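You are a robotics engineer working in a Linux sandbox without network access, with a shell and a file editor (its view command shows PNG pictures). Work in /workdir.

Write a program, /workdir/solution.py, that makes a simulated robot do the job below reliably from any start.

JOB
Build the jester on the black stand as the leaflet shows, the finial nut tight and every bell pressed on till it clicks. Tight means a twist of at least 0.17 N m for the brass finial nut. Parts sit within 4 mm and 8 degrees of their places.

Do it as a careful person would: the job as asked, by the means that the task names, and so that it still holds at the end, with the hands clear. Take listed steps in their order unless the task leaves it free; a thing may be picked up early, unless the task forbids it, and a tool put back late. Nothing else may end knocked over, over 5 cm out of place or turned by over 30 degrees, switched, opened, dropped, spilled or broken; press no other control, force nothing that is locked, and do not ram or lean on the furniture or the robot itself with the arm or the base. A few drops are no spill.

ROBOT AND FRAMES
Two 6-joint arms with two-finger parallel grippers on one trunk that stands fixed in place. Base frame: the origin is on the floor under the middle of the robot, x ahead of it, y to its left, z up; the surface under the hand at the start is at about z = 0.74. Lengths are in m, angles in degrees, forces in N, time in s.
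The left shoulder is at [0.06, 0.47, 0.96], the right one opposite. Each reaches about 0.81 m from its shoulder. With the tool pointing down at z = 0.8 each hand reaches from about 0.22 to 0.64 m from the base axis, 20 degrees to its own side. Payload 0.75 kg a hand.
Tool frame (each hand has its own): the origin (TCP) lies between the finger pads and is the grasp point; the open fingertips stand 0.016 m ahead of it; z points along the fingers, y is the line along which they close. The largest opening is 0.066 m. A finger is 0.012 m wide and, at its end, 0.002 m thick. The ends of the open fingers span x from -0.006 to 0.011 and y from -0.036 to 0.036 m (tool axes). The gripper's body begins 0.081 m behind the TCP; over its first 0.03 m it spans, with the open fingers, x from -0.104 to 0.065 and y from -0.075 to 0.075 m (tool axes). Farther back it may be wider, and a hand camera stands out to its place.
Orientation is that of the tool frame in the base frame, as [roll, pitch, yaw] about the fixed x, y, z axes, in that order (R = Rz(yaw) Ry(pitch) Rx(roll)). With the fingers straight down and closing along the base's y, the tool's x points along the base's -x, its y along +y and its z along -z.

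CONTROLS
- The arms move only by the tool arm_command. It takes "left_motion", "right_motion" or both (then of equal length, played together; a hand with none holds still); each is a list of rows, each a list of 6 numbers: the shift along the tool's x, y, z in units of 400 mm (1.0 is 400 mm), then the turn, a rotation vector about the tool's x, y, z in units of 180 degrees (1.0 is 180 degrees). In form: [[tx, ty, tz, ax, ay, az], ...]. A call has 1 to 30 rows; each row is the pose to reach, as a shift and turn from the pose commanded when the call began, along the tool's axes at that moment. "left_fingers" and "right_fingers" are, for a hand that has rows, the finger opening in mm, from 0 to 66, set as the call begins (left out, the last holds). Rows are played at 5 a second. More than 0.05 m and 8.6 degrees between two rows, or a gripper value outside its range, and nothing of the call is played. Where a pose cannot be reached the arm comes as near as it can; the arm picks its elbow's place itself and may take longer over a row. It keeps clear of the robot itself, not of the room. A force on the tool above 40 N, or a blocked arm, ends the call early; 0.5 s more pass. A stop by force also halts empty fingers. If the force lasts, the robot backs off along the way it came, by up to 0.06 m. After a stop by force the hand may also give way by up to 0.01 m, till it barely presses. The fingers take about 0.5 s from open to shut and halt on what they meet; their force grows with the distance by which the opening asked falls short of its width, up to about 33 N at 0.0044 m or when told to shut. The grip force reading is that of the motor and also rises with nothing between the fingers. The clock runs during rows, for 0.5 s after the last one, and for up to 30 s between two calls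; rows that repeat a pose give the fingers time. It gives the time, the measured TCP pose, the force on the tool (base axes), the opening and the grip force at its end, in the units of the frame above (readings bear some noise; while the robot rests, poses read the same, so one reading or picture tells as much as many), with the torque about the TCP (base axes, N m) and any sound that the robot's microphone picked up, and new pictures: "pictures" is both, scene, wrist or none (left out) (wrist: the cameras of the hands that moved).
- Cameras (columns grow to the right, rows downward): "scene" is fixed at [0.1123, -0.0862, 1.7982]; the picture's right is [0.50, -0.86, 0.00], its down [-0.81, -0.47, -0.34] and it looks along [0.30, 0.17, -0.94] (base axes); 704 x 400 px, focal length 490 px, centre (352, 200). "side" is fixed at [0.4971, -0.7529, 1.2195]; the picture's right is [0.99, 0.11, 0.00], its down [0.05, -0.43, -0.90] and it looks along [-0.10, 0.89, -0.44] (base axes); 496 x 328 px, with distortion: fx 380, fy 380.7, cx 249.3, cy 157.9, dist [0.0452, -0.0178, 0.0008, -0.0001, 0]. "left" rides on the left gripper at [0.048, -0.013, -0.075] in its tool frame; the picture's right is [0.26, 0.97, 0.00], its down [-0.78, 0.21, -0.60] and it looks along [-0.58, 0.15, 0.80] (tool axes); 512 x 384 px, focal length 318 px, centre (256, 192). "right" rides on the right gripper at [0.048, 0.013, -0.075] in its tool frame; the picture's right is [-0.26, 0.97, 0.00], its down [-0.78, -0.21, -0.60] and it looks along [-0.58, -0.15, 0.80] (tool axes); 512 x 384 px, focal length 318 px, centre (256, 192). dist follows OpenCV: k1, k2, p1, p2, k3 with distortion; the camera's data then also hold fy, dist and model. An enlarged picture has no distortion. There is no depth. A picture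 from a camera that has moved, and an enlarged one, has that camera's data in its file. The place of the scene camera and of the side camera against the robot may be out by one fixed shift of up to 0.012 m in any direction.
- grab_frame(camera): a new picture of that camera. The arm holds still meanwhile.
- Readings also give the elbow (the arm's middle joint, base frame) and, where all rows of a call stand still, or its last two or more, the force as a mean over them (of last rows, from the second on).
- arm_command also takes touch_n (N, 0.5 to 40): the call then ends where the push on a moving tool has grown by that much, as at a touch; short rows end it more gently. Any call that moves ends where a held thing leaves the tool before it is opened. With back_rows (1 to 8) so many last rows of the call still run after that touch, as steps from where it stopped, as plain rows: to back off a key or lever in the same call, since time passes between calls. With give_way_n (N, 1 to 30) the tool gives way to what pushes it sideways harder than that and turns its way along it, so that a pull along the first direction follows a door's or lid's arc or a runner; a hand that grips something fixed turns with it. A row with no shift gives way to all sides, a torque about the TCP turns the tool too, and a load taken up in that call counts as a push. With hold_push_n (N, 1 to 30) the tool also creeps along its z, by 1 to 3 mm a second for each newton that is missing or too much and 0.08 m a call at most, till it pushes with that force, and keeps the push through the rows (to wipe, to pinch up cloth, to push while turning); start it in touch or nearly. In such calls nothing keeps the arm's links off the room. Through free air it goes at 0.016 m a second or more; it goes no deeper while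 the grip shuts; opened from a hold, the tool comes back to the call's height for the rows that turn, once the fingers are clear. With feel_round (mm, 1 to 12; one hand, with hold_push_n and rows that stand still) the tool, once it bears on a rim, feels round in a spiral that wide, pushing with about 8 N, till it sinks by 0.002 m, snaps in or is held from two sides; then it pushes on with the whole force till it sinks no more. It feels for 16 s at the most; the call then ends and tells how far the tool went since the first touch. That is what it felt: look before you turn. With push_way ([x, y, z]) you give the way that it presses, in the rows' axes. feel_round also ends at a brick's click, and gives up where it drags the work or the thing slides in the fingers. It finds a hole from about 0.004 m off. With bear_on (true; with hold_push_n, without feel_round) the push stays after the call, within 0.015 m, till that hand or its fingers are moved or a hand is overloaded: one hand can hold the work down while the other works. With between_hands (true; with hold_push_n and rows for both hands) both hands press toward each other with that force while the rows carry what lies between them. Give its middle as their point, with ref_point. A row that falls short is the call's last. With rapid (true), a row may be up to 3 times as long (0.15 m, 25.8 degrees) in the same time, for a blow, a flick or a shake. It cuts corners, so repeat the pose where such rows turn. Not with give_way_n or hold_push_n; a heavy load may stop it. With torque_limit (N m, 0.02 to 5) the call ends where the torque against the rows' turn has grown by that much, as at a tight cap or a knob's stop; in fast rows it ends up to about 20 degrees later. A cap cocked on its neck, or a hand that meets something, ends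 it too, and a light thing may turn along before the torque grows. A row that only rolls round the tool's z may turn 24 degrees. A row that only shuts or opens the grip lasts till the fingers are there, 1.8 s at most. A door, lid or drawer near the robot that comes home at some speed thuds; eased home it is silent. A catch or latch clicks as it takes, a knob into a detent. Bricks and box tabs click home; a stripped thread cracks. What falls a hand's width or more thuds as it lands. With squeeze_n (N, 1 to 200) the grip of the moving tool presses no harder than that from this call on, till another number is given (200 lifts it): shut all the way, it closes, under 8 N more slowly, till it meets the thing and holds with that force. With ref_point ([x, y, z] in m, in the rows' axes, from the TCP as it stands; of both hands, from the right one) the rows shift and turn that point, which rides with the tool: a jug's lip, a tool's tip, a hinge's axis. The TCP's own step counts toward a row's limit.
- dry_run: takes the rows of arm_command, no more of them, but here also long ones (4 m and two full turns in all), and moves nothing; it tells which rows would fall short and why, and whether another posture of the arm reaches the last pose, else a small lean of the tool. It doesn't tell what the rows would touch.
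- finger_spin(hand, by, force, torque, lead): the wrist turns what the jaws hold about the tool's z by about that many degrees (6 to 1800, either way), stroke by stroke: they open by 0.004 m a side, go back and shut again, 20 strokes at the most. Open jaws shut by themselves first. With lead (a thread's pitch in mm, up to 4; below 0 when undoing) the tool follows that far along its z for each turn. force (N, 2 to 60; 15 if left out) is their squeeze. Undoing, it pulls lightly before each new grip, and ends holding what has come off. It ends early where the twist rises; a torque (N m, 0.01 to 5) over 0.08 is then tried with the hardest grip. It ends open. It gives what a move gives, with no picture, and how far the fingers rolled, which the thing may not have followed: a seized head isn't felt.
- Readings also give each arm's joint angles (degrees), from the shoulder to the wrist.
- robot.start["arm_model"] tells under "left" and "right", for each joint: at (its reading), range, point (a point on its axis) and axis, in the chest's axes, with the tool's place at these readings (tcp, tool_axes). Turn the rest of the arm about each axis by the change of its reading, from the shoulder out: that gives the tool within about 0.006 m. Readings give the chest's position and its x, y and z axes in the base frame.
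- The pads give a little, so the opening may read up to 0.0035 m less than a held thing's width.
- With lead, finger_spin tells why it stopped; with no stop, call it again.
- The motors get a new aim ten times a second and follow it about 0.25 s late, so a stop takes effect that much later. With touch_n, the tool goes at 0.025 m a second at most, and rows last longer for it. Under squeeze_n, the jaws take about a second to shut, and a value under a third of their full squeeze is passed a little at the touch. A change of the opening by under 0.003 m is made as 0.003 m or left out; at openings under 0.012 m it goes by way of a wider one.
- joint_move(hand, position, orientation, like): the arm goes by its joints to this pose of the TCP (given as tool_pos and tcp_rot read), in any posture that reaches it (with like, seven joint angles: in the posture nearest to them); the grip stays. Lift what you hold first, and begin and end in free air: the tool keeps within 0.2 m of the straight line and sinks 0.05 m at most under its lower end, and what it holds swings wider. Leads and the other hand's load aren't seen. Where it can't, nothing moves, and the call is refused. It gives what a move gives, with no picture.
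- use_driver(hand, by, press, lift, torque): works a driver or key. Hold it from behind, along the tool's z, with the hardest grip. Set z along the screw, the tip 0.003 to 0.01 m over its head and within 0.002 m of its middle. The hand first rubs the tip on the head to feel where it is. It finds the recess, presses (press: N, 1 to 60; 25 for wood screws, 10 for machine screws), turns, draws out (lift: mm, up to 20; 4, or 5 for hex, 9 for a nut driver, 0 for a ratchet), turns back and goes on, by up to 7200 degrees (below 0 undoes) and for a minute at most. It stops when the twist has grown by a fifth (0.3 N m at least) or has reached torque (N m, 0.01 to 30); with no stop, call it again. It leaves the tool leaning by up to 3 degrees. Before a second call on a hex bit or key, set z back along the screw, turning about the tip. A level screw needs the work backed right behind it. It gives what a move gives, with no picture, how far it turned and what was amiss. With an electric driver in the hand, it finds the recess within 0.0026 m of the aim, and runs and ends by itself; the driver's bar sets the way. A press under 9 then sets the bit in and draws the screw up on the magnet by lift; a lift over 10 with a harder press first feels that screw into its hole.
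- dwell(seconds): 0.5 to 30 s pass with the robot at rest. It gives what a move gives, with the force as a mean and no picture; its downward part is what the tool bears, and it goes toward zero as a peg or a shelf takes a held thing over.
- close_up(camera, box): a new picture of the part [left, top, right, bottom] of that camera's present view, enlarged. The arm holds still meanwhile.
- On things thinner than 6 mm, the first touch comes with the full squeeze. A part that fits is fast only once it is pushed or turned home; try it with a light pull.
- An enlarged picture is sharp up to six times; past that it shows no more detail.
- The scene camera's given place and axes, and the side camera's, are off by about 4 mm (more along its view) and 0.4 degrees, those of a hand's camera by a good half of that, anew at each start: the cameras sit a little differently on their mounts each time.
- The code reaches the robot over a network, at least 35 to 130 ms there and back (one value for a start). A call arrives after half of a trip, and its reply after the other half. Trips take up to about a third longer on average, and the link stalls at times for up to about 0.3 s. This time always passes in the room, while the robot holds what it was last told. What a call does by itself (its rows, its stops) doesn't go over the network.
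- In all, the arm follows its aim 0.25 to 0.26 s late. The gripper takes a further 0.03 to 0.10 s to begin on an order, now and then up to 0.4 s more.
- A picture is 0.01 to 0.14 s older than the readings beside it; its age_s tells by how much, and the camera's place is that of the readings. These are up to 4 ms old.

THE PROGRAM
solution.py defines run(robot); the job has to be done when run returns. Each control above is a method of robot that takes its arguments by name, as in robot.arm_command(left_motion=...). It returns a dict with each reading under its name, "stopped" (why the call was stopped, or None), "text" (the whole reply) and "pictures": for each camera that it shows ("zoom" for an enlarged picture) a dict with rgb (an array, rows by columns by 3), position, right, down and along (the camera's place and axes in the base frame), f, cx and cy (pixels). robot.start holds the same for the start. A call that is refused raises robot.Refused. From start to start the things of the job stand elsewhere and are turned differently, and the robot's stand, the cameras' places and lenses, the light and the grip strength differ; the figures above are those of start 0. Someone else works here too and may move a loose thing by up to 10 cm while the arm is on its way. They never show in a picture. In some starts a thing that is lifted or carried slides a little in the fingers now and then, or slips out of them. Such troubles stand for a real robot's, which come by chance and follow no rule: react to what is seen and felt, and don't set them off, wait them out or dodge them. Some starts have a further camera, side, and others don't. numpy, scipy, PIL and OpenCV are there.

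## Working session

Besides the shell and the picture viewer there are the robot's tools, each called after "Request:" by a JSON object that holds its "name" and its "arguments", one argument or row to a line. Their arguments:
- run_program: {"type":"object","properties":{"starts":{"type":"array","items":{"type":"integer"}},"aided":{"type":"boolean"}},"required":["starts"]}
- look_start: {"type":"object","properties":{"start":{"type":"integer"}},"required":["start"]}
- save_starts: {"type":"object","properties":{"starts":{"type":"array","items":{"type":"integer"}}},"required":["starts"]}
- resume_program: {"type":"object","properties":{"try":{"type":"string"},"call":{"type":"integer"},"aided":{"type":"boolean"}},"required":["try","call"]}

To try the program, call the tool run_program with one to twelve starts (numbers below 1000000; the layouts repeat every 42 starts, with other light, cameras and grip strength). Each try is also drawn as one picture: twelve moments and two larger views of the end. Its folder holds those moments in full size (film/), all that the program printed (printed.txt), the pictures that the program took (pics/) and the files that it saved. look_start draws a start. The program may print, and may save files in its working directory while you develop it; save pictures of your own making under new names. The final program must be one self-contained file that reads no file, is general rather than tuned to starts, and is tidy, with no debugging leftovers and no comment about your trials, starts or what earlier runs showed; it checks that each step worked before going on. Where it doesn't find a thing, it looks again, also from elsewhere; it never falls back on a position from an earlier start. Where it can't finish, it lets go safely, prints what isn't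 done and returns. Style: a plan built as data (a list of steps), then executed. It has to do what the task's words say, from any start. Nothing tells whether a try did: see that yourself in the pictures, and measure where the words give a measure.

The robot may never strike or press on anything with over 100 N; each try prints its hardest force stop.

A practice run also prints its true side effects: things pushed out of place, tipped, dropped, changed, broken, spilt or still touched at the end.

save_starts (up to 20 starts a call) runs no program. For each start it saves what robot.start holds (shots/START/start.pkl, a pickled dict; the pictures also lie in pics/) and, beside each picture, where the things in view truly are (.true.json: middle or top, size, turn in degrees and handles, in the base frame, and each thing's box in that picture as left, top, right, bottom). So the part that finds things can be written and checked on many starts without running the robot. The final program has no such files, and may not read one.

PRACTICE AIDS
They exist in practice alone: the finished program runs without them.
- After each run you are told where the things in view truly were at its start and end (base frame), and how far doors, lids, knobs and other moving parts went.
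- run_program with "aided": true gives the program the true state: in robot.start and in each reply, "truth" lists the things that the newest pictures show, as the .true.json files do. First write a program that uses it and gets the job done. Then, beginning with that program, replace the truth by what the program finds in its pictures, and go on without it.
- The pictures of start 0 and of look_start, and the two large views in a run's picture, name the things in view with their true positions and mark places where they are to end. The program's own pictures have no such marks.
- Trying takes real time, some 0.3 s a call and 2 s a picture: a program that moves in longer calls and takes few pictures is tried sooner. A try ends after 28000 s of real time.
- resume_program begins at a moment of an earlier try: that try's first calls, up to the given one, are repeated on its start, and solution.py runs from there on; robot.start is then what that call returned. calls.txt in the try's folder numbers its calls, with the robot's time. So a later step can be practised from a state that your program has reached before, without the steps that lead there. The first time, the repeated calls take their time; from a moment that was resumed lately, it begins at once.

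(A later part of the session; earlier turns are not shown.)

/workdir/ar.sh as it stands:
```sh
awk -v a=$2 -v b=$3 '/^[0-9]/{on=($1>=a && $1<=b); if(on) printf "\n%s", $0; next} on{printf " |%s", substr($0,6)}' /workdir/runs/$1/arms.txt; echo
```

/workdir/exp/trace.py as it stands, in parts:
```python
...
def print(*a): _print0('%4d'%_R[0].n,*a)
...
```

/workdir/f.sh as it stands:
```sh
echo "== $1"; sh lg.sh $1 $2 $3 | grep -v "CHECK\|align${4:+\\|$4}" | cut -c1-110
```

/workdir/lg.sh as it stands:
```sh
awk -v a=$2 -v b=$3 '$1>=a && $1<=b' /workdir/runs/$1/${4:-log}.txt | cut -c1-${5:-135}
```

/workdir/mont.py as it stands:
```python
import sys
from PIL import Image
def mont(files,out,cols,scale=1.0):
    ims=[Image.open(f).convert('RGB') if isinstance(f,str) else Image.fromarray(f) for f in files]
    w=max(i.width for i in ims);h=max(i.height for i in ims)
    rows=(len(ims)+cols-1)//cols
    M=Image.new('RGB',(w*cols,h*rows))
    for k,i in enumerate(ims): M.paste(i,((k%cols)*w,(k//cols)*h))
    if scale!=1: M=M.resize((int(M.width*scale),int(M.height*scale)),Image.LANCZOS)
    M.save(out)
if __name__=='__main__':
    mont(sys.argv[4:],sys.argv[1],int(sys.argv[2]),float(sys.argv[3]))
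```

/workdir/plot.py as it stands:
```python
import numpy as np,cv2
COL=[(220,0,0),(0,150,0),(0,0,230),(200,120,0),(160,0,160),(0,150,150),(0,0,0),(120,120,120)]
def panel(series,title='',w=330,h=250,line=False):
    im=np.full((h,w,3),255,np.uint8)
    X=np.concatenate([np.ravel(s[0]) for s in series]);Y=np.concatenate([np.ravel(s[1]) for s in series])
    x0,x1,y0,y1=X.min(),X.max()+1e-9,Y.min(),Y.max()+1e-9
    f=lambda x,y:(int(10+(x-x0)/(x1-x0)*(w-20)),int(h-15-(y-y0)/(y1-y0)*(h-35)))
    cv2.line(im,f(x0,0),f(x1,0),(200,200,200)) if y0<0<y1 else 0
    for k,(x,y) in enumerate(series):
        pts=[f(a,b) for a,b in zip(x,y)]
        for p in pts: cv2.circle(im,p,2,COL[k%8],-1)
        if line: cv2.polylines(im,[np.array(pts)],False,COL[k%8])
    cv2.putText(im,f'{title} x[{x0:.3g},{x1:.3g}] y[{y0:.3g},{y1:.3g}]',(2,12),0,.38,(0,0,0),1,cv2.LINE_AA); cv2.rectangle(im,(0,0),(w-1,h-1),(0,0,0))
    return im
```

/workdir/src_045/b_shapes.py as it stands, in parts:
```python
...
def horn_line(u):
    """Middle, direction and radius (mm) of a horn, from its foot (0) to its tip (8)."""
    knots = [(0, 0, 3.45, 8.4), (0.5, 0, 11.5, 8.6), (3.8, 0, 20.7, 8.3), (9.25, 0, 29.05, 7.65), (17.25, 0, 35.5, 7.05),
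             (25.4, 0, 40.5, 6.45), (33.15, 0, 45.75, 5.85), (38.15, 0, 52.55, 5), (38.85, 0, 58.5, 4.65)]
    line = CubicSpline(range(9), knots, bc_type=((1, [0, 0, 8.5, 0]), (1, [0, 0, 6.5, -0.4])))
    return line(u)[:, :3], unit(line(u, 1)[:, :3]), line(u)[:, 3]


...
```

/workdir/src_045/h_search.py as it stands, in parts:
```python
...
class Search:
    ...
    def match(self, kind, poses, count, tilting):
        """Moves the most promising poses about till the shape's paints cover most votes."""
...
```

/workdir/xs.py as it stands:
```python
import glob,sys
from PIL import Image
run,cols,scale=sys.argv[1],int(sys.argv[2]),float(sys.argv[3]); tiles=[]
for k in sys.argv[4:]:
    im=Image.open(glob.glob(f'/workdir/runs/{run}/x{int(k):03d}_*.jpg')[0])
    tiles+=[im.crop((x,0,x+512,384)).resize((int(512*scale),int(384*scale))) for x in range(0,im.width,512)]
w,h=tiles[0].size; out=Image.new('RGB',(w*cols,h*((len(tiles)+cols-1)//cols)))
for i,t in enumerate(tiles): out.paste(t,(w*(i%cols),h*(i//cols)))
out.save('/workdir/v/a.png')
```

View /workdir/v/a.png

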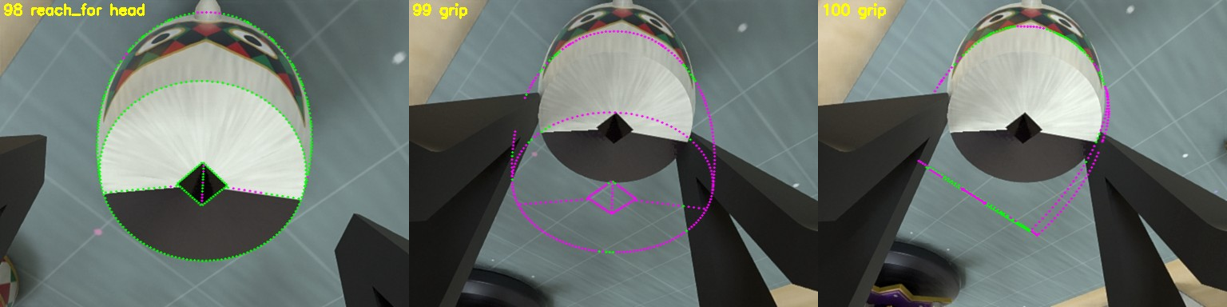

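```bash
cd /workdir && cat > q28.py <<'EOF'
import glob,re,sys,collections
cnt=collections.Counter()
for d in sorted(sum((glob.glob(a) for a in sys.argv[1:]),[])):
    try: L=open(d+'/log.txt').read().split('\n')
    except: continue
    kind=None;k=0
    for l in L:
        m=re.search(r'take (left|right) (.*) cost',l)
        if m: kind=m[2];k=0;pressed=False;cnt[kind]+=1
        m=re.search(r'shut w ([\d.]+)',l)
        if m: w0=float(m[1])
        if ' sink ' in l or ' press ' in l: pressed=True
        m=re.match(r'\s*(\d+)\s+grip1 ([\d.]+) \[(.*)\] w ([\d.]+) #(\d+)',l)
        if m and kind and not pressed:
            v=[float(x) for x in m[3].split()];k+=1
            if 'horn' not in kind and (max(map(abs,v[:3]))>2.5 or float(m[2])<.25 and kind not in('ruff','crown') or abs(float(m[4])-w0)>1.5): print(d[5:],m[1],kind,'n',k,m[2],v,'w',w0,m[4],'#',m[5])
            w0=float(m[4])
        if 'left the tool' in l and '>>' in l: print(d[5:],l[:5],kind,'LOST','pressed' if pressed else '','n',k)
print(cnt)
EOF
python3 q28.py 'runs/039*' 'runs/04*' | cut -c1-150
```

```text
039_start17  698  nut LOST  n 0
039_start17 1024 nut n 1 0.40 [-2.3, 0.5, 2.7, -20.2, -4.9, 18.1] w 24.5 24.1 # 151
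039_start2 648 frill n 2 0.54 [4.2, -0.0, 3.6, 1.0, -0.3, 1.2] w 24.4 24.4 # 149
039_start2  651  frill LOST  n 2
039_start2 1365  red horn LOST  n 0
039_start43 1569 gold bell n 2 0.34 [1.1, 0.0, 3.1, 1.5, -10.1, -0.2] w 15.3 15.3 # 241
039_start45 272 silver bell n 2 0.40 [0.5, -0.0, 2.7, 1.2, 1.2, 3.0] w 17.2 17.2 # 46
039_start45 1969 gold bell n 1 0.24 [1.7, -0.4, -0.0, -0.9, 59.6, 34.4] w 15.6 15.6 # 419
039_start45 1974 gold bell n 2 0.24 [-0.4, 0.3, -0.5, 4.2, -2.2, 4.3] w 15.6 15.6 # 420
039_start47 609 silver bell n 1 0.28 [1.4, -0.4, -4.4, -23.8, -105.5, 9.6] w 17.5 17.5 # 149
039_start47 754 silver bell n 2 0.24 [0.1, 0.3, -0.8, 0.2, 7.4, 9.3] w 17.4 17.3 # 165
039_start47 851 silver bell n 1 0.25 [0.4, 0.4, -8.4, 8.1, 26.6, 23.6] w 17.2 17.2 # 176
039_start47 857 silver bell n 2 0.30 [1.0, -5.9, -0.4, 42.8, -19.5, 30.2] w 17.2 17.2 # 177
039_start53  762  head LOST  n 1
040_start55 559 head n 2 0.50 [0.3, 0.1, -5.8, 0.4, 0.1, 1.6] w 54.0 51.7 # 111
040_start56 1760  red horn LOST pressed n 2
040_start57 1608  green horn LOST  n 1
040_start58 1001 nut n 2 0.37 [0.8, -0.1, 3.0, 1.1, -1.4, -0.1] w 23.6 23.9 # 152
040_start59 2294 gold bell n 1 0.41 [-2.3, 0.1, -2.6, -5.5, 5.8, -7.5] w 15.5 15.5 # 396
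040_start59 2847 gold bell n 1 0.50 [-2.8, -0.4, -2.0, 4.8, 2.6, 10.0] w 15.5 15.5 # 587
041_start59  217  silver bell LOST pressed n 2
041_start59  248  silver bell LOST  n 0
042_start101 2007  gold bell LOST pressed n 2
042_start102  318  silver bell LOST pressed n 2
042_start85  289  silver bell LOST pressed n 2
042_start85  402  silver bell LOST pressed n 2
042_start85  539  silver bell LOST pressed n 2
042_start87  367  silver bell LOST pressed n 2
042_start87  368  silver bell LOST pressed n 2
042_start87  505  silver bell LOST pressed n 2
042_start88 1637  gold bell LOST pressed n 2
042_start88 1782  gold bell LOST pressed n 2
042_start88 1849  gold bell LOST pressed n 2
042_start91  437  silver bell LOST pressed n 2
042_start92  342  silver bell LOST pressed n 2
042_start92 683 silver bell n 4 0.25 [-4.5, 1.5, 0.5, -14.4, -89.9, -18.4] w 17.3 17.3 # 123
042_start92 689 silver bell n 5 0.24 [-1.5, -0.4, -9.8, 16.5, -38.6, -6.0] w 17.3 17.3 # 124
042_start92  690  silver bell LOST  n 5
042_start94  511  silver bell LOST pressed n 2
042_start94  807  silver bell LOST pressed n 2
042_start96  402  silver bell LOST pressed n 2
042_start96  583  silver bell LOST pressed n 3
042_start96  776  silver bell LOST pressed n 2
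042_start98 1964  gold bell LOST pressed n 2
043_start102 211 silver bell n 2 0.44 [0.4, -0.2, 3.2, 1.3, -4.8, -0.4] w 17.2 17.2 # 19
043_start102 588 silver bell n 1 0.39 [0.4, -0.1, 3.3, 0.4, 18.5, 23.4] w 17.5 17.5 # 93
043_start102 593 silver bell n 2 0.51 [-0.7, -0.6, -2.9, 6.8, -17.8, 2.4] w 17.5 17.5 # 94
043_start102  826  crown LOST  n 1
043_start85  545  frill LOST  n 1
043_start88 99 ruff n 2 0.40 [3.8, 0.1, 6.8, 0.9, -0.2, 1.6] w 28.8 28.6 # 9
043_start88 568 head n 2 0.53 [-2.2, 0.0, -2.7, -2.8, 1.7, -16.3] w 53.8 53.3 # 96
043_start92   93  ruff LOST  n 1
043_start92 463 silver bell n 1 0.30 [-1.0, -2.1, -2.7, 15.9, 23.4, 33.0] w 17.3 17.3 # 63
043_start96 830 silver bell n 1 0.36 [-1.2, 0.3, -3.2, 0.0, -1.9, 2.5] w 17.4 17.4 # 164
043_start96 1288 crown n 2 0.38 [0.4, -0.1, 5.8, 0.5, -0.8, 6.8] w 58.6 58.4 # 242
045_start22 1539  green horn LOST  n 0
045_start26 440 silver bell n 3 0.47 [1.4, -0.1, 3.8, 4.1, 21.2, -3.7] w 17.3 17.3 # 93
045_start26 1129  red horn LOST  n 1
045_start27 515 head n 1 0.07 [0.0, 0.0, 0.0, 0.0, -0.0, 0.0] w 54.0 48.9 # 99
045_start27 520 head n 2 0.29 [0.1, 1.1, 7.6, -33.7, 34.1, -19.5] w 48.9 48.9 # 100
045_start27  521  head LOST  n 2
045_start30 96 ruff n 2 0.35 [1.4, -0.1, 4.6, 1.7, -2.6, 2.8] w 28.5 28.2 # 9
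Counter({'silver bell': 309, 'gold bell': 240, 'red horn': 211, 'green horn': 184, 'ruff': 65, 'nut': 65, 'head': 58, 'frill': 55, 'crown': 52})
```

```bash
cd /workdir && for n in 21 25 31 20; do echo == $n; grep -h "feel\|  look \|tight" runs/045_start$n/log.txt | tail -n 13 | cut -c1-105; done; cat q16.py
```

```text
== 21
 921    look 180 lean 0 h 0.01 turned 0.0 yaw -54.9 [458.2 73.0 894.2] TRUE nut nan crown nan stand nan #
 943    feel 7 7 7 2 3 1 6 9 7 7 10 8 9 5 10 11
 944    look nut 0.39 [0.0 0.0 0.0 -0.0 0.0 2.6] #166
 944    look 180 lean 0 h 0.02 turned 2.6 yaw -57.6 [457.0 73.4 894.2] TRUE nut nan crown nan stand nan #
 966    feel 7 12 10 7 15 4 16 18 17 12 20 21 21 8 18 26
 967    look nut 0.40 [-0.0 0.0 0.8 0.0 0.0 1.5] #168
 967    look 180 lean 0 h 0.82 turned 1.5 yaw -59.1 [457.0 73.4 895.0] TRUE nut nan crown nan stand nan #
 988    feel 7 25 16 19 21 17 22 17 20 19 20 27 21 21 15 26
 989    look nut 0.38 [0.0 0.0 -1.1 -0.0 0.0 0.5] #170
 989    look 180 lean 0 h -0.25 turned 0.5 yaw -59.6 [456.8 73.7 893.9] TRUE nut nan crown nan stand nan 
 989 The nut is tight with 0.19 N m
1003 CHECKPOINT 1003 tight
1003 Done: screw the nut tight
== 25
1082    look nut 0.39 [-0.0 -0.0 -0.5 0.0 -0.0 0.3] #168
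1082    look 180 lean 0 h -0.30 turned 0.3 yaw 160.8 [448.3 122.2 893.9] TRUE nut nan crown nan stand nan
1082 The nut is tight with 0.20 N m
1094 CHECKPOINT 1094 tight
1094 Done: screw the nut tight
1123    look rack 0.67 [-0.1 0.2 -0.3 0.1 -0.4 -0.2] #178
1126    look rack 0.65 [-1.1 1.0 0.3 -0.4 -0.5 -0.0] #180
1129    look rack 0.63 [-1.3 -0.4 2.1 -1.4 -0.5 0.0] #182
1133    look rack 0.73 [-4.1 -0.8 1.3 -0.7 0.3 0.7] #184
1136    look rack 0.67 [-3.3 -1.6 2.2 -1.7 0.1 1.4] #186
1140    look rack 0.73 [-7.4 1.7 -0.4 -0.7 -0.8 2.5] #188
1143    look rack 0.70 [-4.5 -0.8 1.5 -1.8 0.5 2.9] #190
1147    look rack 0.71 [-4.9 0.4 -1.0 -0.2 0.0 2.8] #192
== 31
1119    look 180 lean 0 h -0.07 turned 0.0 yaw -149.7 [453.3 93.4 894.3] TRUE nut nan crown nan stand nan
1143    feel 7 5 5 5 5 2 8 6 6 5 4 7 4 8 5 9
1144    look nut 0.39 [0.0 0.0 0.1 -0.0 0.0 0.5] #185
1144    look 180 lean 0 h 0.01 turned 0.5 yaw -150.2 [453.3 93.3 894.4] TRUE nut nan crown nan stand nan 
1166    feel 7 5 7 7 10 12 10 14 14 18 20 21 20 18 21 25
1167    look nut 0.39 [0.0 0.0 0.1 -0.0 0.0 2.1] #187
1167    look 180 lean 0 h 0.10 turned 2.1 yaw -152.3 [453.5 93.6 894.5] TRUE nut nan crown nan stand nan 
1190    feel 7 23 23 24 16 23 17 16 15 14 20 18 24 23 22 20
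1191    look nut 0.39 [-0.0 -0.0 0.1 -0.0 0.0 0.4] #189
1191    look 180 lean 0 h 0.25 turned 0.4 yaw -152.7 [453.4 93.8 894.6] TRUE nut nan crown nan stand nan 
1191 The nut is tight with 0.21 N m
1205 CHECKPOINT 1205 tight
1205 Done: screw the nut tight
== 20
 815    look 180 lean 0 h 0.53 turned -0.1 yaw -82.1 [434.4 101.8 894.7] TRUE nut nan crown nan stand nan
 836    feel 7 2 3 5 4 6 6 6 5 9 7 2 8 8 11 7
 837    look nut 0.37 [-0.0 -0.0 -0.2 -0.0 -0.0 0.8] #148
 837    look 180 lean 0 h 0.34 turned 0.8 yaw -82.9 [434.4 102.2 894.5] TRUE nut nan crown nan stand nan 
 859    feel 7 6 9 14 12 11 17 20 21 21 19 22 20 18 13 20
 860    look nut 0.37 [0.0 0.0 -0.0 -0.0 0.0 1.5] #150
 860    look 180 lean 0 h 0.32 turned 1.5 yaw -84.4 [434.0 102.3 894.5] TRUE nut nan crown nan stand nan 
 882    feel 7 16 15 19 18 10 16 15 13 26 16 22 23 22 26 23
 883    look nut 0.39 [0.0 -0.0 -0.4 0.0 -0.0 4.4] #152
 883    look 180 lean 0 h -0.10 turned 4.4 yaw -88.8 [430.2 102.0 894.0] TRUE nut nan crown nan stand nan
 883 The nut is tight with 0.22 N m
 896 CHECKPOINT 896 tight
 896 Done: screw the nut tight
import glob,re,sys
for d in sorted(glob.glob(sys.argv[1])):
    try: L=open(d+'/log.txt').read().split('\n')
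    except: continue
    on=False
    for l in L:
        if ' FIT ' in l: on='FIT nut' in l
        if 'Done' in l: on=False
        if on and re.search(r'take (left|right) nut|press |is_seated|wriggle|thud|Setback| bearings',l) and 'cost 14' not in l: print(d[5:],l[:100])
```

```bash
cd /workdir && for d in runs/040_start* runs/043_start*; do echo == $d; grep -h "feel 0" $d/log.txt | cut -c1-80; grep -h "feel 7\|TRUE\|is tight" $d/log.txt | tail -n 8 | sed 's/look.*TRUE//' | cut -c1-80; done | head -150; for n in 20 21 22 23 24 25 26 28 29 30 31; do grep -h "feel 0" runs/045_start$n/log.txt; grep -h "feel 7" runs/045_start$n/log.txt | tail -n 1; done
```

```text
== runs/040_start47
 787    feel 0 -1 1 -1 3 2 -2 -0 1 4 4 2 4 4 4 4
 944     nut -6.0 crown 136.0 stand 136.0 #157
 966    feel 7 8 4 5 7 3 1 4 4 5 7 8 8 6 9 5
 967     nut -52.0 crown 135.0 stand 136.0 #159
 988    feel 7 7 10 11 14 19 17 20 21 26 28 23 18 16 19 24
 989     nut -78.0 crown 134.0 stand 136.0 #161
1010    feel 7 15 8 23 19 25 14 14 14 18 24 29 21 16 14 21
1011     nut -83.0 crown 134.0 stand 136.0 #163
1011 The nut is tight with 0.24 N m
== runs/040_start48
 765    feel 0 3 3 6 7 4 -2 -2 2 3 3 1 3 -2 6 3
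 809     nut -164.0 crown -90.0 stand 90.0 #154
 831    feel 7 4 7 4 7 5 2 2 3 7 3 2 4 4 6 3
 832     nut 150.0 crown -90.0 stand 90.0 #156
 854    feel 7 5 3 2 5 2 1 6 2 7 7 8 8 7 6 9
 855     nut 106.0 crown -91.0 stand 90.0 #158
 871    feel 7 8 10 12 15 12 20 17 22 30 29
 872     nut 81.0 crown -93.0 stand 90.0 #160
 872 The nut is tight with 0.26 N m
== runs/040_start51
 829    feel 0 7 7 7 10 9 5 9 3 5 8 6 8 6 4 1
 854     nut 4.0 crown 173.0 stand 173.0 #166
 877    feel 7 12 8 9 8 9 4 8 10 11 7 5 8 7 6 10
 878     nut -40.0 crown 172.0 stand 173.0 #168
 899    feel 7 3 10 16 16 11 18 14 20 20 21 24 22 25 29 21
 900     nut -68.0 crown 171.0 stand 173.0 #170
 921    feel 7 22 24 22 15 22 29 25 21 21 14 17 19 24 29 19
 922     nut -69.0 crown 170.0 stand 172.0 #172
 922 The nut is tight with 0.18 N m
== runs/040_start55
 861    feel 0 4 1 -2 0 6 0 2 6 3 0 1 0 2 -2 7
 953     nut 66.0 crown -79.0 stand 12.0 #175
 978    feel 7 10 8 14 14 14 16 16 17 18 19 25 10 16 18 18
 979     nut 44.0 crown -80.0 stand 12.0 #177
1001    feel 7 16 23 28 25 16 17 20 19 17 19 17 22 26 15 13
1002     nut 40.0 crown -81.0 stand 11.0 #179
1023    feel 7 6 16 28 25 22 11 19 21 16 13 17 23 21 19 14
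1024     nut 40.0 crown -81.0 stand 11.0 #181
1024 The nut is tight with 0.23 N m
== runs/040_start56
1099    feel 0 5 11 7 -2 10 7 5 -4 3 3 2 5 1 4 5
1262     nut -32.0 crown -74.0 stand 18.0 #196
1285    feel 7 10 10 5 9 9 6 5 10 6 6 5 7 3 3 6
1286     nut -76.0 crown -75.0 stand 17.0 #198
1307    feel 7 12 16 16 17 21 20 23 25 25 27 25 22 16 15 19
1308     nut -105.0 crown -77.0 stand 16.0 #200
1321    feel 7 31 25 26 28 32 31
1322     nut -106.0 crown -77.0 stand 16.0 #202
1322 The nut is tight with 0.26 N m
== runs/040_start57
 988    feel 0 5 -2 -2 3 7 1 4 1 5 -1 0 1 7 6 4
1193     nut -99.0 crown -53.0 stand -53.0 #190
1214    feel 7 5 2 10 6 7 4 6 9 5 4 4 5 6 4 8
1215     nut -144.0 crown -53.0 stand -53.0 #192
1236    feel 7 4 4 9 10 9 5 8 9 13 13 11 17 18 23 22
1237     nut 174.0 crown -55.0 stand -53.0 #194
1258    feel 7 24 20 23 17 20 23 18 25 20 16 21 21 13 20 18
1259     nut 173.0 crown -56.0 stand -54.0 #196
1259 The nut is tight with 0.20 N m
== runs/040_start58
1169    feel 0 2 5 2 1 4 2 4 1 1 1 -0 3 0 8 -2
1288     nut -29.0 crown 46.0 stand -44.0 #198
1311    feel 7 2 8 4 1 -0 3 3 1 2 2 7 6 2 1 -0
1312     nut -74.0 crown 46.0 stand -44.0 #200
1337    feel 7 7 8 6 6 4 6 8 5 5 5 5 7 6 7 8
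1338     nut -118.0 crown 45.0 stand -44.0 #202
1361    feel 7 4 8 7 6 9 11 12 14 20 20 19 27 26 30 32
1362     nut -158.0 crown 43.0 stand -45.0 #204
1362 The nut is tight with 0.28 N m
== runs/040_start59
 849    feel 0 8 6 13 6 13 9 10 10 5 7 -2 6 3 4 2
1197    feel 0 14 17 11 13 13 13 10 9 12 8 7 10 8 5 6
1161     nut -122.0 crown -55.0 stand -53.0 #184
1170     nut -125.0 crown -56.0 stand -54.0 #186
1178     nut -125.0 crown -56.0 stand -54.0 #188
1219    feel 7 26 31 32 27 25 29 26 29 24 30 34 33 23 19 21
1220     nut -126.0 crown -56.0 stand -54.0 #190
1238    feel 7 36 34 27 31 27 30 31 29 27 33 37 41
1239     nut -126.0 crown -56.0 stand -54.0 #192
1239 The nut is tight with 0.27 N m
== runs/040_start60
== runs/040_start61
 912    feel 0 5 2 3 4 2 -2 1 -1 3 1 -0 4 2 3 3
1022     nut 37.0 crown -4.0 stand 176.0 #164
1044    feel 7 7 6 2 2 9 2 7 2 10 3 5 5 6 5 6
1045     nut -8.0 crown -4.0 stand 176.0 #166
1066    feel 7 6 5 1 6 10 8 5 6 3 8 7 7 9 7 6
1067     nut -53.0 crown -4.0 stand 176.0 #168
1088    feel 7 3 6 6 6 9 9 13 12 13 19 21 25 20 31 31
1089     nut -94.0 crown -9.0 stand 173.0 #170
1089 The nut is tight with 0.29 N m
== runs/040_start84
 799    feel 0 -4 4 1 -0 2 1 2 0 3 1 -2 5 1 2 1
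1019     nut 136.0 crown -45.0 stand -45.0 #166
1044    feel 7 3 5 4 5 3 1 4 7 5 1 6 9 10 9 12
1045     nut 91.0 crown -48.0 stand -46.0 #168
1070    feel 7 14 8 14 17 22 24 25 19 22 19 20 18 17 24 24
1071     nut 72.0 crown -48.0 stand -47.0 #170
1093    feel 7 13 14 8 13 14 11 18 21 17 22 21 22 17 15 16
1094     nut 65.0 crown -49.0 stand -47.0 #172
1094 The nut is tight with 0.22 N m
== runs/040_start86
 851    feel 0 14 12 12 13 4 9 8 1 7 9 5 8 6 4 -2
1038     nut -91.0 crown -57.0 stand -57.0 #172
1063    feel 7 16 17 16 15 19 18 14 15 14 13 14 10 9 11 11
1064     nut -136.0 crown -57.0 stand -57.0 #174
1088    feel 7 15 16 20 15 14 19 19 20 12 17 22 21 19 14 21
1089     nut -179.0 crown -60.0 stand -57.0 #176
1104    feel 7 30 37 38 30 30 26 24 34 34
1105     nut 172.0 crown -60.0 stand -58.0 #178
1105 The nut is tight with 0.29 N m
== runs/043_start101
1932    feel 0 16 12 10 14 8 10 3 6 2 5 -2 4 7 -3 1
1980     nut -30.0 crown 111.0 stand -69.0 #347
2004    feel 7 11 9 12 15 11 8 7 6 7 3 3 5 6 6 5
2005     nut -75.0 crown 110.0 stand -69.0 #349
2030    feel 7 14 14 9 15 15 17 17 18 20 25 22 26 20 20 21
2031     nut -105.0 crown 109.0 stand -69.0 #351
2044    feel 7 20 29 30 32 35 31
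2045     nut -109.0 crown 108.0 stand -70.0 #353
2045 The nut is tight with 0.26 N m
== runs/043_start102
1166    feel 0 17 5 13 16 12 9 11 9 9 11 5 7 3 10 -1
1330     nut 20.0 crown -39.0 stand 51.0 #204
1355    feel 7 19 14 15 16 15 14 15 10 10 11 8 10 9 5 8
1356     nut -25.0 crown -39.0 stand 51.0 #206
1378    feel 7 21 -8 17 4 21 18 21 19 21 25 24 21 29 27 35
1379     nut -62.0 crown -41.0 stand 51.0 #208
1394    feel 7 35 31 31 39 38 46
1395     nut -66.0 crown -41.0 stand 51.0 #210
1395 The nut is tight with 0.29 N m
== runs/043_start85
== runs/043_start87
1496    feel 0 1 -1 -2 2 4 -0 0 4 -1 3 -1 -1 -2 0 1
1460     nut 75.0 crown 145.0 stand -35.0 #292
1468     nut -105.0 crown 145.0 stand -35.0 #294
1477     nut 75.0 crown 145.0 stand -35.0 #296
1517    feel 7 9 15 20 12 18 22 23 21 20 19 23 21 19 21 23
1518     nut 56.0 crown 141.0 stand -38.0 #298
1540    feel 7 16 17 18 17 17 10 19 20 19 17 21 12 23 17 22
1541     nut 55.0 crown 141.0 stand -38.0 #300
1541 The nut is tight with 0.22 N m
== runs/043_start88
1034    feel 0 2 3 2 2 -2 2 -1 5 2 2 3 0 4 4 1
1080     nut -5.0 crown -130.0 stand 140.0 #174
1103    feel 7 6 7 5 8 7 9 4 6 3 5 3 6 3 7 6
1104     nut -51.0 crown -130.0 stand 140.0 #176
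1129    feel 7 3 3 13 9 7 7 5 7 10 6 7 14 11 11 13
1130     nut -95.0 crown -132.0 stand 140.0 #178
 771    feel 0 2 -1 3 0 -3 5 5 -1 0 2 -1 1 2 0 5
 882    feel 7 16 15 19 18 10 16 15 13 26 16 22 23 22 26 23
 875    feel 0 2 2 6 2 3 -0 1 1 -1 4 3 -2 5 5 5
 988    feel 7 25 16 19 21 17 22 17 20 19 20 27 21 21 15 26
 941    feel 0 3 2 -4 0 4 4 4 -3 1 -0 0 -1 -0 2 1
1191    feel 7 26 28 24 17 17 12 13 13 16 17 22 22 15 18 20
 822    feel 0 -2 -0 1 2 -1 0 4 -1 -2 3 1 2 1 4 1
 931    feel 7 21 24 30 32 35 33
 790    feel 0 3 2 1 4 2 1 2 5 3 1 4 0 1 3 5
 928    feel 7 22 27 28 15 28 29
 934    feel 0 2 3 2 2 4 3 2 1 3 3 -1 5 2 3 2
1081    feel 7 19 15 14 14 15 13 18 12 11 20 22 31 18 17 20
 873    feel 0 2 3 -1 4 -1 3 -4 3 3 4 4 4 3 -1 0
 987    feel 7 16 14 21 16 17 15 23 21 18 22 16 17 21 29 28
 803    feel 0 2 7 0 2 3 4 7 0 2 -2 2 -1 -1 6 -1
 963    feel 7 4 9 10 11 15 16 19 17 25 21 24 23 30 30
 810    feel 0 5 1 -0 2 -0 -0 -0 -2 3 2 1 -0 -0 5 3
1022    feel 7 9 12 9 10 12 13 13 14 20 25 27 32
 923    feel 0 4 -2 3 3 1 5 3 3 2 0 4 1 3 5 6
1251    feel 7 25 19 23 15 19 21 19 22 25 14 20 18 24 24 20
 856    feel 0 4 -2 2 2 3 1 5 1 2 2 -1 2 -1 1 0
1190    feel 7 23 23 24 16 23 17 16 15 14 20 18 24 23 22 20
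```

```bash
cd /workdir && sh f.sh 045_start22 1205 1790 'press\|sink\|bearings\|follow_host\|sight_host\|grip[23]\|follow_rack' | cut -c1-100
```

```text
== 045_start22
1205 Done: screw the nut tight
1205 FIT red horn t 2012 real 2245
1215    inspect red horn 0.72 [648.2 -65.9 756.6] moved 0.6 tilt 90 #233
1215   relay
1215   take right red horn cost 5.6 w 8/19 lean 39 tilt 20 [0.4 4.2 -14.4]
1220    reach_for red horn 0.66 [-0.0 -0.1 -0.1 0.0 -0.1 -0.1] #234
1226 Setback: the fingers missed the red horn
1226   free_hands
1232 FIT red horn t 2069 real 2303
1241    inspect red horn 0.61 [693.0 -139.0 748.4] moved 0.9 tilt 59 #235
1251   take right red horn cost 0.5 w 17/26 lean 34 tilt 22 [1.1 -0.4 9.7]
1258    reach_for red horn 0.65 [-0.2 -0.1 0.1 0.2 0.1 -0.2] #239
1266    shut w 16.5 [-0.1 -0.0 -0.8]
1269    grip1 0.65 [0.8 0.3 0.1 0.8 1.4 0.0] w 16.5 #240
1269   hand_over
1273    grip1 0.68 [0.3 0.1 -0.4 0.3 -0.1 0.1] w 16.5 #241
1273   take left red horn cost 0.8 w 13/21 lean 34 tilt 22 [27.8 -0.1 41.9]
1278    reach_for red horn 0.74 [0.5 -0.1 -1.7 1.0 -1.1 1.4] #242
1286    shut w 12.2 [0.1 -0.0 -0.0]
1289    grip1 0.56 [0.2 -0.3 0.5 0.1 -0.4 -0.5] w 12.2 #243
1297    grip1 0.59 [-0.5 -0.0 0.2 0.8 1.6 -0.2] w 12.0 #244
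1320    grip1 0.60 [-0.3 0.2 0.6 1.1 4.0 -1.5] w 12.0 #248
1350    is_seated red horn 0.61 [-0.3 0.0 0.8 -0.3 1.6 -0.1] #253
1351 FIT green horn t 2306 real 2538
1361    inspect green horn 0.58 [662.4 -219.0 756.2] moved 1.0 tilt 90 #255
1361   relay
1361   take right green horn cost 0.9 w 14/19 lean 17 tilt 16 [19.3 1.3 37.3]
1366    reach_for green horn 0.55 [0.2 -0.1 -0.3 -0.3 -0.3 0.0] #256
1371    shut w 13.8 [0.0 -0.0 0.7]
1374    grip1 0.35 [0.0 -0.0 -1.0 -0.8 0.8 -2.4] w 13.3 #257
1374   set_down
1392    inspect green horn 0.68 [399.0 -74.6 756.3] moved 1.4 tilt 90 #258
1402   take right green horn cost 0.6 w 17/27 lean 8 tilt 2 [2.1 -0.6 16.6]
1410    reach_for green horn 0.71 [0.2 -0.3 -0.0 0.1 -0.0 -0.1] #262
1416    shut w 16.5 [-1.5 -0.0 0.1]
1419    grip1 0.60 [0.5 0.5 -0.7 -0.4 1.0 -1.4] w 16.5 #263
1419   hand_over
1423    grip1 0.47 [-0.1 0.1 0.1 -0.9 -0.0 0.2] w 16.5 #264
1423   take left green horn cost 0.4 w 13/22 lean 45 tilt 36 [22.3 0.2 37.5]
1429    reach_for green horn 0.62 [-0.6 1.4 1.5 1.3 -0.4 0.4] #265
1435    shut w 13.2 [0.1 -0.0 0.0]
1438    grip1 0.55 [-0.5 -0.2 1.6 1.6 0.6 -1.3] w 13.2 #266
1448    grip1 0.37 [-0.1 -0.0 -0.2 -1.0 1.6 0.2] w 13.2 #267
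1485    is_seated green horn 0.47 [-0.4 0.2 0.3 2.6 -0.0 0.8] #272
1486 FIT green horn t 2588 real 2824
1495    inspect green horn 0.64 [641.6 31.4 756.6] moved 0.8 tilt 92 #274
1495   relay
1495   take left green horn cost 4.4 w 8/16 lean 42 tilt 42 [2.4 3.3 -12.4]
1500    reach_for green horn 0.59 [0.2 -0.1 -0.1 -0.3 -0.3 0.1] #275
1505 Setback: the fingers missed the green horn
1505   free_hands
1511 FIT green horn t 2638 real 2874
1528    inspect green horn 0.62 [636.1 40.2 756.2] moved 10.4 tilt 91 #278
1528   relay
1528   take left green horn cost 2.8 w 13/17 lean 39 tilt 31 [29.3 3.5 40.5]
1533    reach_for green horn 0.64 [-0.3 -0.3 -0.2 0.3 -0.1 0.2] #279
1538    shut w 11.5 [-0.9 0.0 0.8]
1539    >> 1539 stopped in row 5 (left hand): the held thing left the tool; the commanded pose is no
1539 Setback: the left arm was stopped: stopped in row 5 (left hand): the held thing left the tool; 
1539   free_hands
1543 FIT green horn t 2690 real 2919
1543   look_for
1595    inspect green horn 0.69 [640.8 37.6 756.4] moved 0.4 tilt 92 #281
1595   relay
1595   take left green horn cost 5.9 w 14/31 lean 46 tilt 13 [22.7 3.5 35.9]
1600    reach_for green horn 0.69 [-0.3 -0.2 0.2 -0.2 0.3 -0.2] #282
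1608    shut w 12.2 [-2.5 0.0 0.8]
1611    grip1 0.59 [3.7 0.5 3.0 24.0 -8.6 -24.9] w 11.5 #283
1611   set_down
1630    inspect green horn 0.67 [396.8 -77.3 756.6] moved 1.5 tilt 90 #284
1641   take right green horn cost 0.9 w 17/27 lean 19 tilt 1 [0.2 -0.1 9.9]
1648    reach_for green horn 0.61 [-0.3 -0.1 -0.0 0.1 0.1 -0.0] #288
1656    shut w 16.9 [0.8 0.0 1.3]
1659    grip1 0.55 [-0.6 -0.1 -0.1 2.0 -0.3 3.2] w 16.9 #289
1659   hand_over
1662    grip1 0.57 [0.1 -0.1 0.0 0.1 0.3 0.0] w 16.9 #290
1662   take left green horn cost 0.7 w 13/21 lean 60 tilt 43 [28.0 -0.2 41.4]
1667    reach_for green horn 0.49 [-0.0 0.5 -0.4 0.6 0.2 -0.5] #291
1673    shut w 12.2 [0.9 0.0 0.9]
1676    grip1 0.45 [-0.2 -0.1 0.5 0.2 0.1 -0.4] w 12.2 #292
1684    grip1 0.47 [-0.2 -0.2 -0.0 -0.4 -0.7 0.6] w 12.2 #293
1722    is_seated green horn 0.42 [-0.6 0.6 0.6 -1.8 0.1 0.7] #298
1723 FIT red horn t 3085 real 3217
1741    inspect red horn 0.73 [651.9 -59.0 756.6] moved 7.8 tilt 90 #301
1741   relay
1741   take right red horn cost 3.0 w 8/16 lean 38 tilt 13 [-0.1 2.1 -12.6]
1746    reach_for red horn 0.53 [-0.4 -0.1 -0.1 0.1 -0.1 -0.1] #302
1754 Setback: the fingers missed the red horn
1754   free_hands
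1760 FIT red horn t 3152 real 3268
1769    inspect red horn 0.02 [651.9 -59.0 756.6] moved 0.0 tilt 90 #304
1769 Setback: the red horn is not where it was
1769   free_hands
1773 FIT red horn t 3177 real 3281
1773   look_for
```

```bash
cd /workdir && python3 xs.py 045_start22 3 0.7 233 234 274 275 279 302; sh ar.sh 045_start22 1220 1227 | cut -c1-190; sh ar.sh 045_start22 1500 1506 | cut -c1-190;  sh ar.sh 045_start22 1751 1755 | cut -c1-190
```

```text
1221 r q [27.96 54.27 63.06 25.54 29.13 -9.68] tip [631.3 -121.5 779.5] F [-12.3 -6.2 2.7] w 18.4 | glide goal-q [0.05 0.01 -0.31 0.56 -0.24 -0.30] tipgoal [633.0 -119.4 782.3]
1222 r q [28.28 56.44 60.39 25.30 29.24 -9.03] tip [635.6 -115.3 771.9] F [-14.1 -7.3 3.3] w 18.4 | settle goal-q [-0.04 -0.02 -0.35 0.08 0.06 -0.01] tipgoal [637.3 -114.7 774.6]
1223 r q [28.24 56.27 60.50 24.95 29.04 -8.65] tip [636.6 -116.3 773.3] F [-13.1 -6.9 2.4] w 18.4 | settle goal-q [0.00 0.15 -0.46 0.44 0.26 -0.39] tipgoal [637.3 -114.7 774.6]
1224 r q [28.24 56.47 59.96 25.50 29.47 -9.21] tip [636.9 -114.4 774.3] F [-14.0 -6.6 3.5] w 18.4 | settle goal-q [-0.00 -0.05 0.08 -0.11 -0.16 0.17] tipgoal [637.3 -114.7 774.6]
1225 r q [28.64 60.92 54.03 23.84 30.64 -7.15] tip [645.4 -105.8 758.8] F [-14.6 -8.2 3.1] w 18.4 | glide goal-q [0.05 0.03 -0.07 -0.10 -0.14 0.23] tipgoal [645.8 -105.3 759.1]
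1226 r q [28.59 60.96 53.95 24.82 30.52 -8.22] tip [646.0 -104.7 759.9] F [5.4 3.1 -0.9] w 0.0 | fingers goal-q [0.06 -0.03 0.08 -0.98 0.12 1.06] tipgoal [645.4 -105.8 758.8]
1227 l q [34.90 -20.49 104.56 0.24 85.22 0.28] tip [302.6 636.1 1078.8] F [1.5 0.1 -2.6] w 65.8 | fingers goal-q [-0.04 0.08 -0.10 0.01 -0.18 -0.04] tipgoal [303.7 636.7 1079.1]

1501 l q [-29.78 62.12 48.17 -42.82 43.82 -21.91] tip [600.6 41.4 781.3] F [-13.6 8.7 2.1] w 16.6 | glide goal-q [-0.04 -0.11 0.33 -0.47 -0.08 0.34] tipgoal [599.3 40.7 781.1]
1502 l q [-30.31 64.23 45.46 -42.15 44.09 -23.19] tip [600.8 35.0 772.9] F [-14.9 8.5 3.2] w 16.6 | settle goal-q [0.03 0.05 -0.11 -0.40 0.01 0.34] tipgoal [601.0 34.3 773.7]
1503 l q [-30.30 64.28 45.38 -42.43 44.11 -22.92] tip [600.9 34.4 773.4] F [-14.2 8.1 2.4] w 16.6 | settle goal-q [0.01 0.00 -0.02 -0.11 -0.01 0.07] tipgoal [601.0 34.3 773.7]
1504 l q [-31.14 69.18 38.15 -40.58 45.38 -25.86] tip [604.3 22.6 759.1] F [-4.8 4.0 2.6] w 16.6 | glide goal-q [-0.06 0.29 -0.47 -0.06 0.04 -0.17] tipgoal [604.5 21.3 758.8]
1505 l q [-31.13 68.87 39.58 -40.97 44.51 -25.21] tip [602.9 24.4 754.7] F [3.1 -1.7 -1.0] w 0.0 | fingers goal-q [-0.01 0.31 -1.42 0.40 0.87 -0.66] tipgoal [604.3 22.6 759.1]
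1506 l q [-31.11 68.80 40.77 -41.96 43.76 -23.96] tip [600.8 25.1 749.8] F [13.6 -7.7 -1.9] w 0.0 | fingers goal-q [-0.02 0.07 -1.19 0.99 0.75 -1.25] tipgoal [602.9 24.4 754.7]

1751 r q [27.08 61.80 48.73 27.35 40.40 -29.38] tip [642.1 -106.9 771.6] F [-12.1 -6.1 3.0] w 16.2 | settle goal-q [-0.12 -0.04 -0.05 0.34 0.02 -0.49] tipgoal [643.0 -107.3 772.8]
1752 r q [26.85 61.93 48.51 27.73 40.46 -29.86] tip [643.7 -108.2 771.8] F [-15.7 -7.5 3.3] w 16.2 | settle goal-q [0.11 -0.18 0.18 -0.04 -0.04 0.00] tipgoal [643.0 -107.3 772.8]
1753 r q [27.51 67.14 40.73 25.92 42.85 -27.46] tip [649.5 -97.3 756.9] F [-18.1 -9.4 2.1] w 16.2 | glide goal-q [0.07 -0.31 0.78 0.22 -0.87 -0.07] tipgoal [649.6 -97.0 756.9]
1754 r q [27.51 67.16 40.71 26.04 43.25 -27.57] tip [648.1 -97.2 756.4] F [-11.6 -5.6 0.8] w 0.0 | fingers goal-q [0.00 -0.01 0.02 -0.12 -0.40 0.10] tipgoal [649.5 -97.3 756.9]
1755 l q [34.96 -20.36 105.24 -0.38 84.83 -0.10] tip [303.7 634.4 1074.4] F [1.6 1.3 -2.0] w 65.8 | fingers goal-q [-0.08 0.08 -0.24 0.12 0.16 -0.09] tipgoal [304.0 634.7 1075.3]
```

View /workdir/v/a.png

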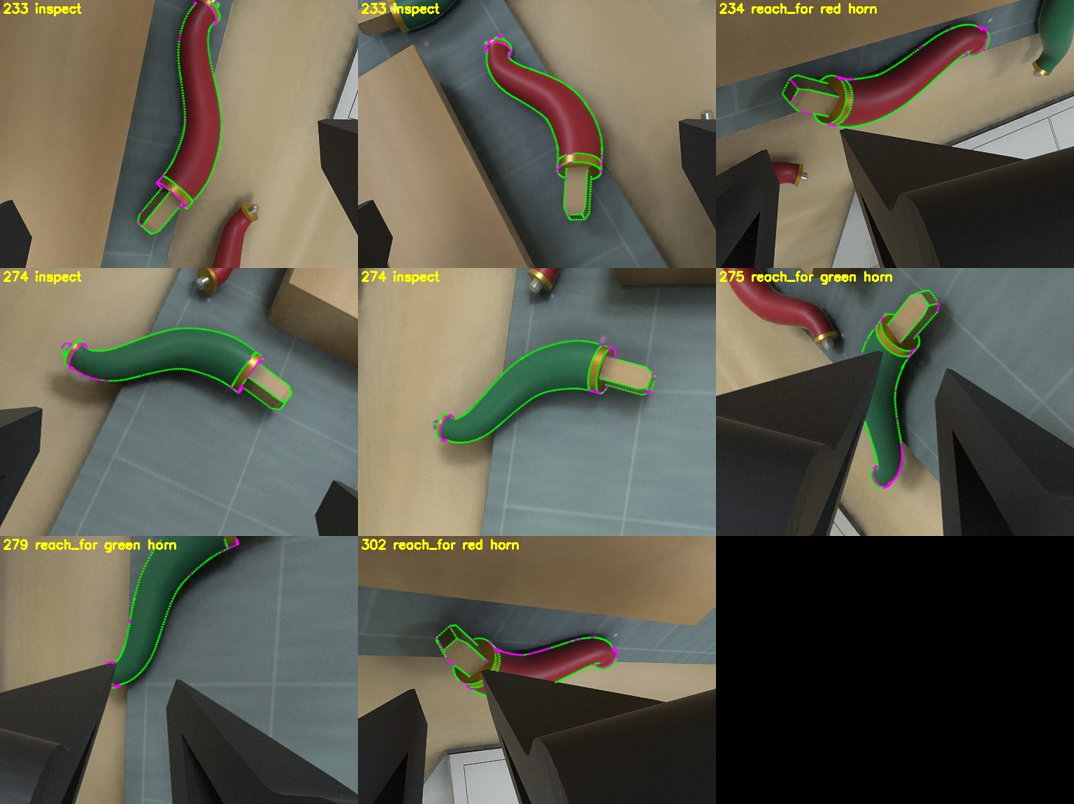

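```bash
cd /workdir && cat > q29.py <<'EOF'
from lib import *
import re,collections
line=np.r_[horn_line(np.linspace(0,8,200))[0],np.outer(np.linspace(-20,0,41),Z)]
rows=[]
for d in sorted(sum((glob.glob(a) for a in sys.argv[1:]),[])):
    try: L=open(d+'/log.txt').read().split('\n')
    except: continue
    for i,l in enumerate(L):
        m=re.search(r'take (left|right) (.* horn) cost ([\d.]+) w (\d+)/(\d+) lean (\d+) tilt (\d+) \[(.*)\]',l)
        if not m: continue
        if 'grip' in L[i-1] : continue
        p=np.array([float(x) for x in m[8].split()]); off=norm(line-p,axis=1).min()
        out='?'
        for k in L[i+1:i+60]:
            if 'Setback' in k: out=k.split('Setback: ')[1][:70]; break
            if 'inspect' in k or 'bearings' in k or ' take ' in k: out='ok'; break
        rows.append(('relay' in L[i-1],p[2]<0,round(off,1),d[5:],l[:5],m[3],m[4],m[5],m[6],m[7],out))
c=collections.Counter()
for r in sorted(rows):
    c[(r[0],r[1],r[2]>2.6,r[-1]=='ok')]+=1
    if r[-1]!='ok' or r[1] or r[2]>2.6: print(*r)
for k in sorted(c): print(k,c[k])
EOF
python3 q29.py 'runs/039*' 'runs/04*' | cut -c1-150
```

```text
False False 0.2 039_start53 1333  0.3 14 23 53 0 the right arm has no free way
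False False 0.2 040_start58 1730  1.0 17 27 29 2 the fingers do not get round the red horn
False False 0.5 039_start54 1438  1.2 17 27 39 1 the red horn cannot be passed on as it is held
False False 0.6 040_start51 1184  0.6 14 24 7 3 the fingers do not get round the green horn
False False 0.6 045_start26 1110  0.8 17 27 15 11 the right arm was stopped: stopped in row 6 (right hand): the held thi
False False 0.6 045_start31 1239  1.3 14 23 35 29 the fingers do not get round the green horn
False False 1.0 040_start57 1590  0.3 17 26 30 27 the right arm was stopped: stopped in row 6 (right hand): the held thi
True False 0.2 042_start98 1354  0.5 17 26 11 5 INJ dropped at tilt 70
True False 2.0 045_start24 1146  1.1 17 22 43 13 the green horn has moved
True False 2.0 045_start24 1165  1.1 17 22 43 14 the green horn has moved
True False 2.0 045_start24 1183  1.1 17 22 44 14 the green horn has moved
True False 2.0 045_start25 1434  2.1 17 25 40 1 the green horn is not made out in the fingers
True False 3.5 039_start52  898  2.7 14 19 17 16 ok
True False 3.8 039_start2 1351  3.6 17 25 30 25 the right arm was stopped: stopped in row 5 (right hand): the held thi
True False 3.8 039_start44 1280  3.6 17 25 30 25 the fingers missed the red horn
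True False 3.8 040_start86 1225  3.6 17 25 30 25 ok
True False 3.9 043_start95 1577  2.8 15 19 35 7 ok
True False 4.0 043_start94 1565  2.9 17 22 48 25 ok
True False 4.0 045_start22 1528  2.8 13 17 39 31 the left arm was stopped: stopped in row 5 (left hand): the held thing
True False 4.1 039_start52 1210  3.5 12 17 32 22 the fingers missed the red horn
True False 4.1 040_start58 1692  2.9 17 23 26 20 the fingers do not get round the red horn
True False 4.1 040_start59 1440  2.6 15 19 34 3 ok
True False 4.1 042_start101 1429  2.6 15 19 34 3 ok
True False 4.2 045_start28 1360  5.6 10 20 46 10 ok
True False 4.3 039_start53 1372  4.2 10 16 42 29 ok
True False 4.3 045_start22 1595  5.9 14 31 46 13 ok
True True 1.0 039_start45 1431  1.9 8 14 35 35 ok
True True 1.0 043_start87 1871  1.9 8 14 35 35 ok
True True 1.4 039_start43   77  1.9 8 14 25 7 ok
True True 1.4 040_start55 1368  1.9 8 14 38 37 ok
True True 1.4 042_start85   77  1.9 8 14 26 7 ok
True True 1.4 043_start102 1630  1.9 8 14 10 2 ok
True True 1.4 043_start85   69  1.9 8 14 26 7 ok
True True 1.4 045_start21 1014  1.9 8 14 27 25 ok
True True 1.7 039_start49 1052  2.3 8 15 20 1 ok
True True 1.7 040_start47 1376  3.0 8 18 37 26 ok
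True True 1.7 042_start91 1497  2.3 8 15 20 2 ok
True True 1.7 045_start23 1048  2.3 8 15 20 1 ok
True True 1.8 039_start50 1206  2.7 8 14 32 9 ok
True True 1.8 040_start57 1454  2.3 8 15 32 26 ok
True True 1.8 042_start99 1410  2.3 8 15 32 25 ok
True True 1.8 043_start99 1515  2.3 8 15 32 25 ok
True True 1.8 045_start26 1369  2.0 8 14 18 17 ok
True True 2.0 039_start45 1255  2.2 8 14 33 13 ok
True True 2.0 040_start61 1325  2.4 8 14 37 37 ok
True True 2.0 043_start87 1743  2.2 8 14 32 14 ok
True True 2.0 043_start92 1709  2.4 8 14 26 12 ok
True True 2.1 045_start22 1741  3.0 8 16 38 13 the fingers missed the red horn
True True 3.5 045_start22 1825  4.5 8 14 41 11 ok
True True 4.1 045_start22 1495  4.4 8 16 42 42 the fingers missed the green horn
True True 4.2 039_start44 1351  5.6 8 19 55 36 the fingers missed the red horn
True True 4.2 045_start22 1215  5.6 8 19 39 20 the fingers missed the red horn
True True 4.2 045_start28 1295  5.6 8 19 39 20 the fingers missed the red horn
True True 4.2 045_start28 1327  5.6 8 19 39 20 the fingers missed the red horn
True True 4.4 040_start86 1365  5.4 8 19 39 1 the fingers missed the red horn
(False, np.False_, np.False_, False) 7
(False, np.False_, np.False_, True) 185
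(True, np.False_, np.False_, False) 5
(True, np.False_, np.False_, True) 41
(True, np.False_, np.True_, False) 5
(True, np.False_, np.True_, True) 9
(True, np.True_, np.False_, False) 1
(True, np.True_, np.False_, True) 21
(True, np.True_, np.True_, False) 6
(True, np.True_, np.True_, True) 1
```

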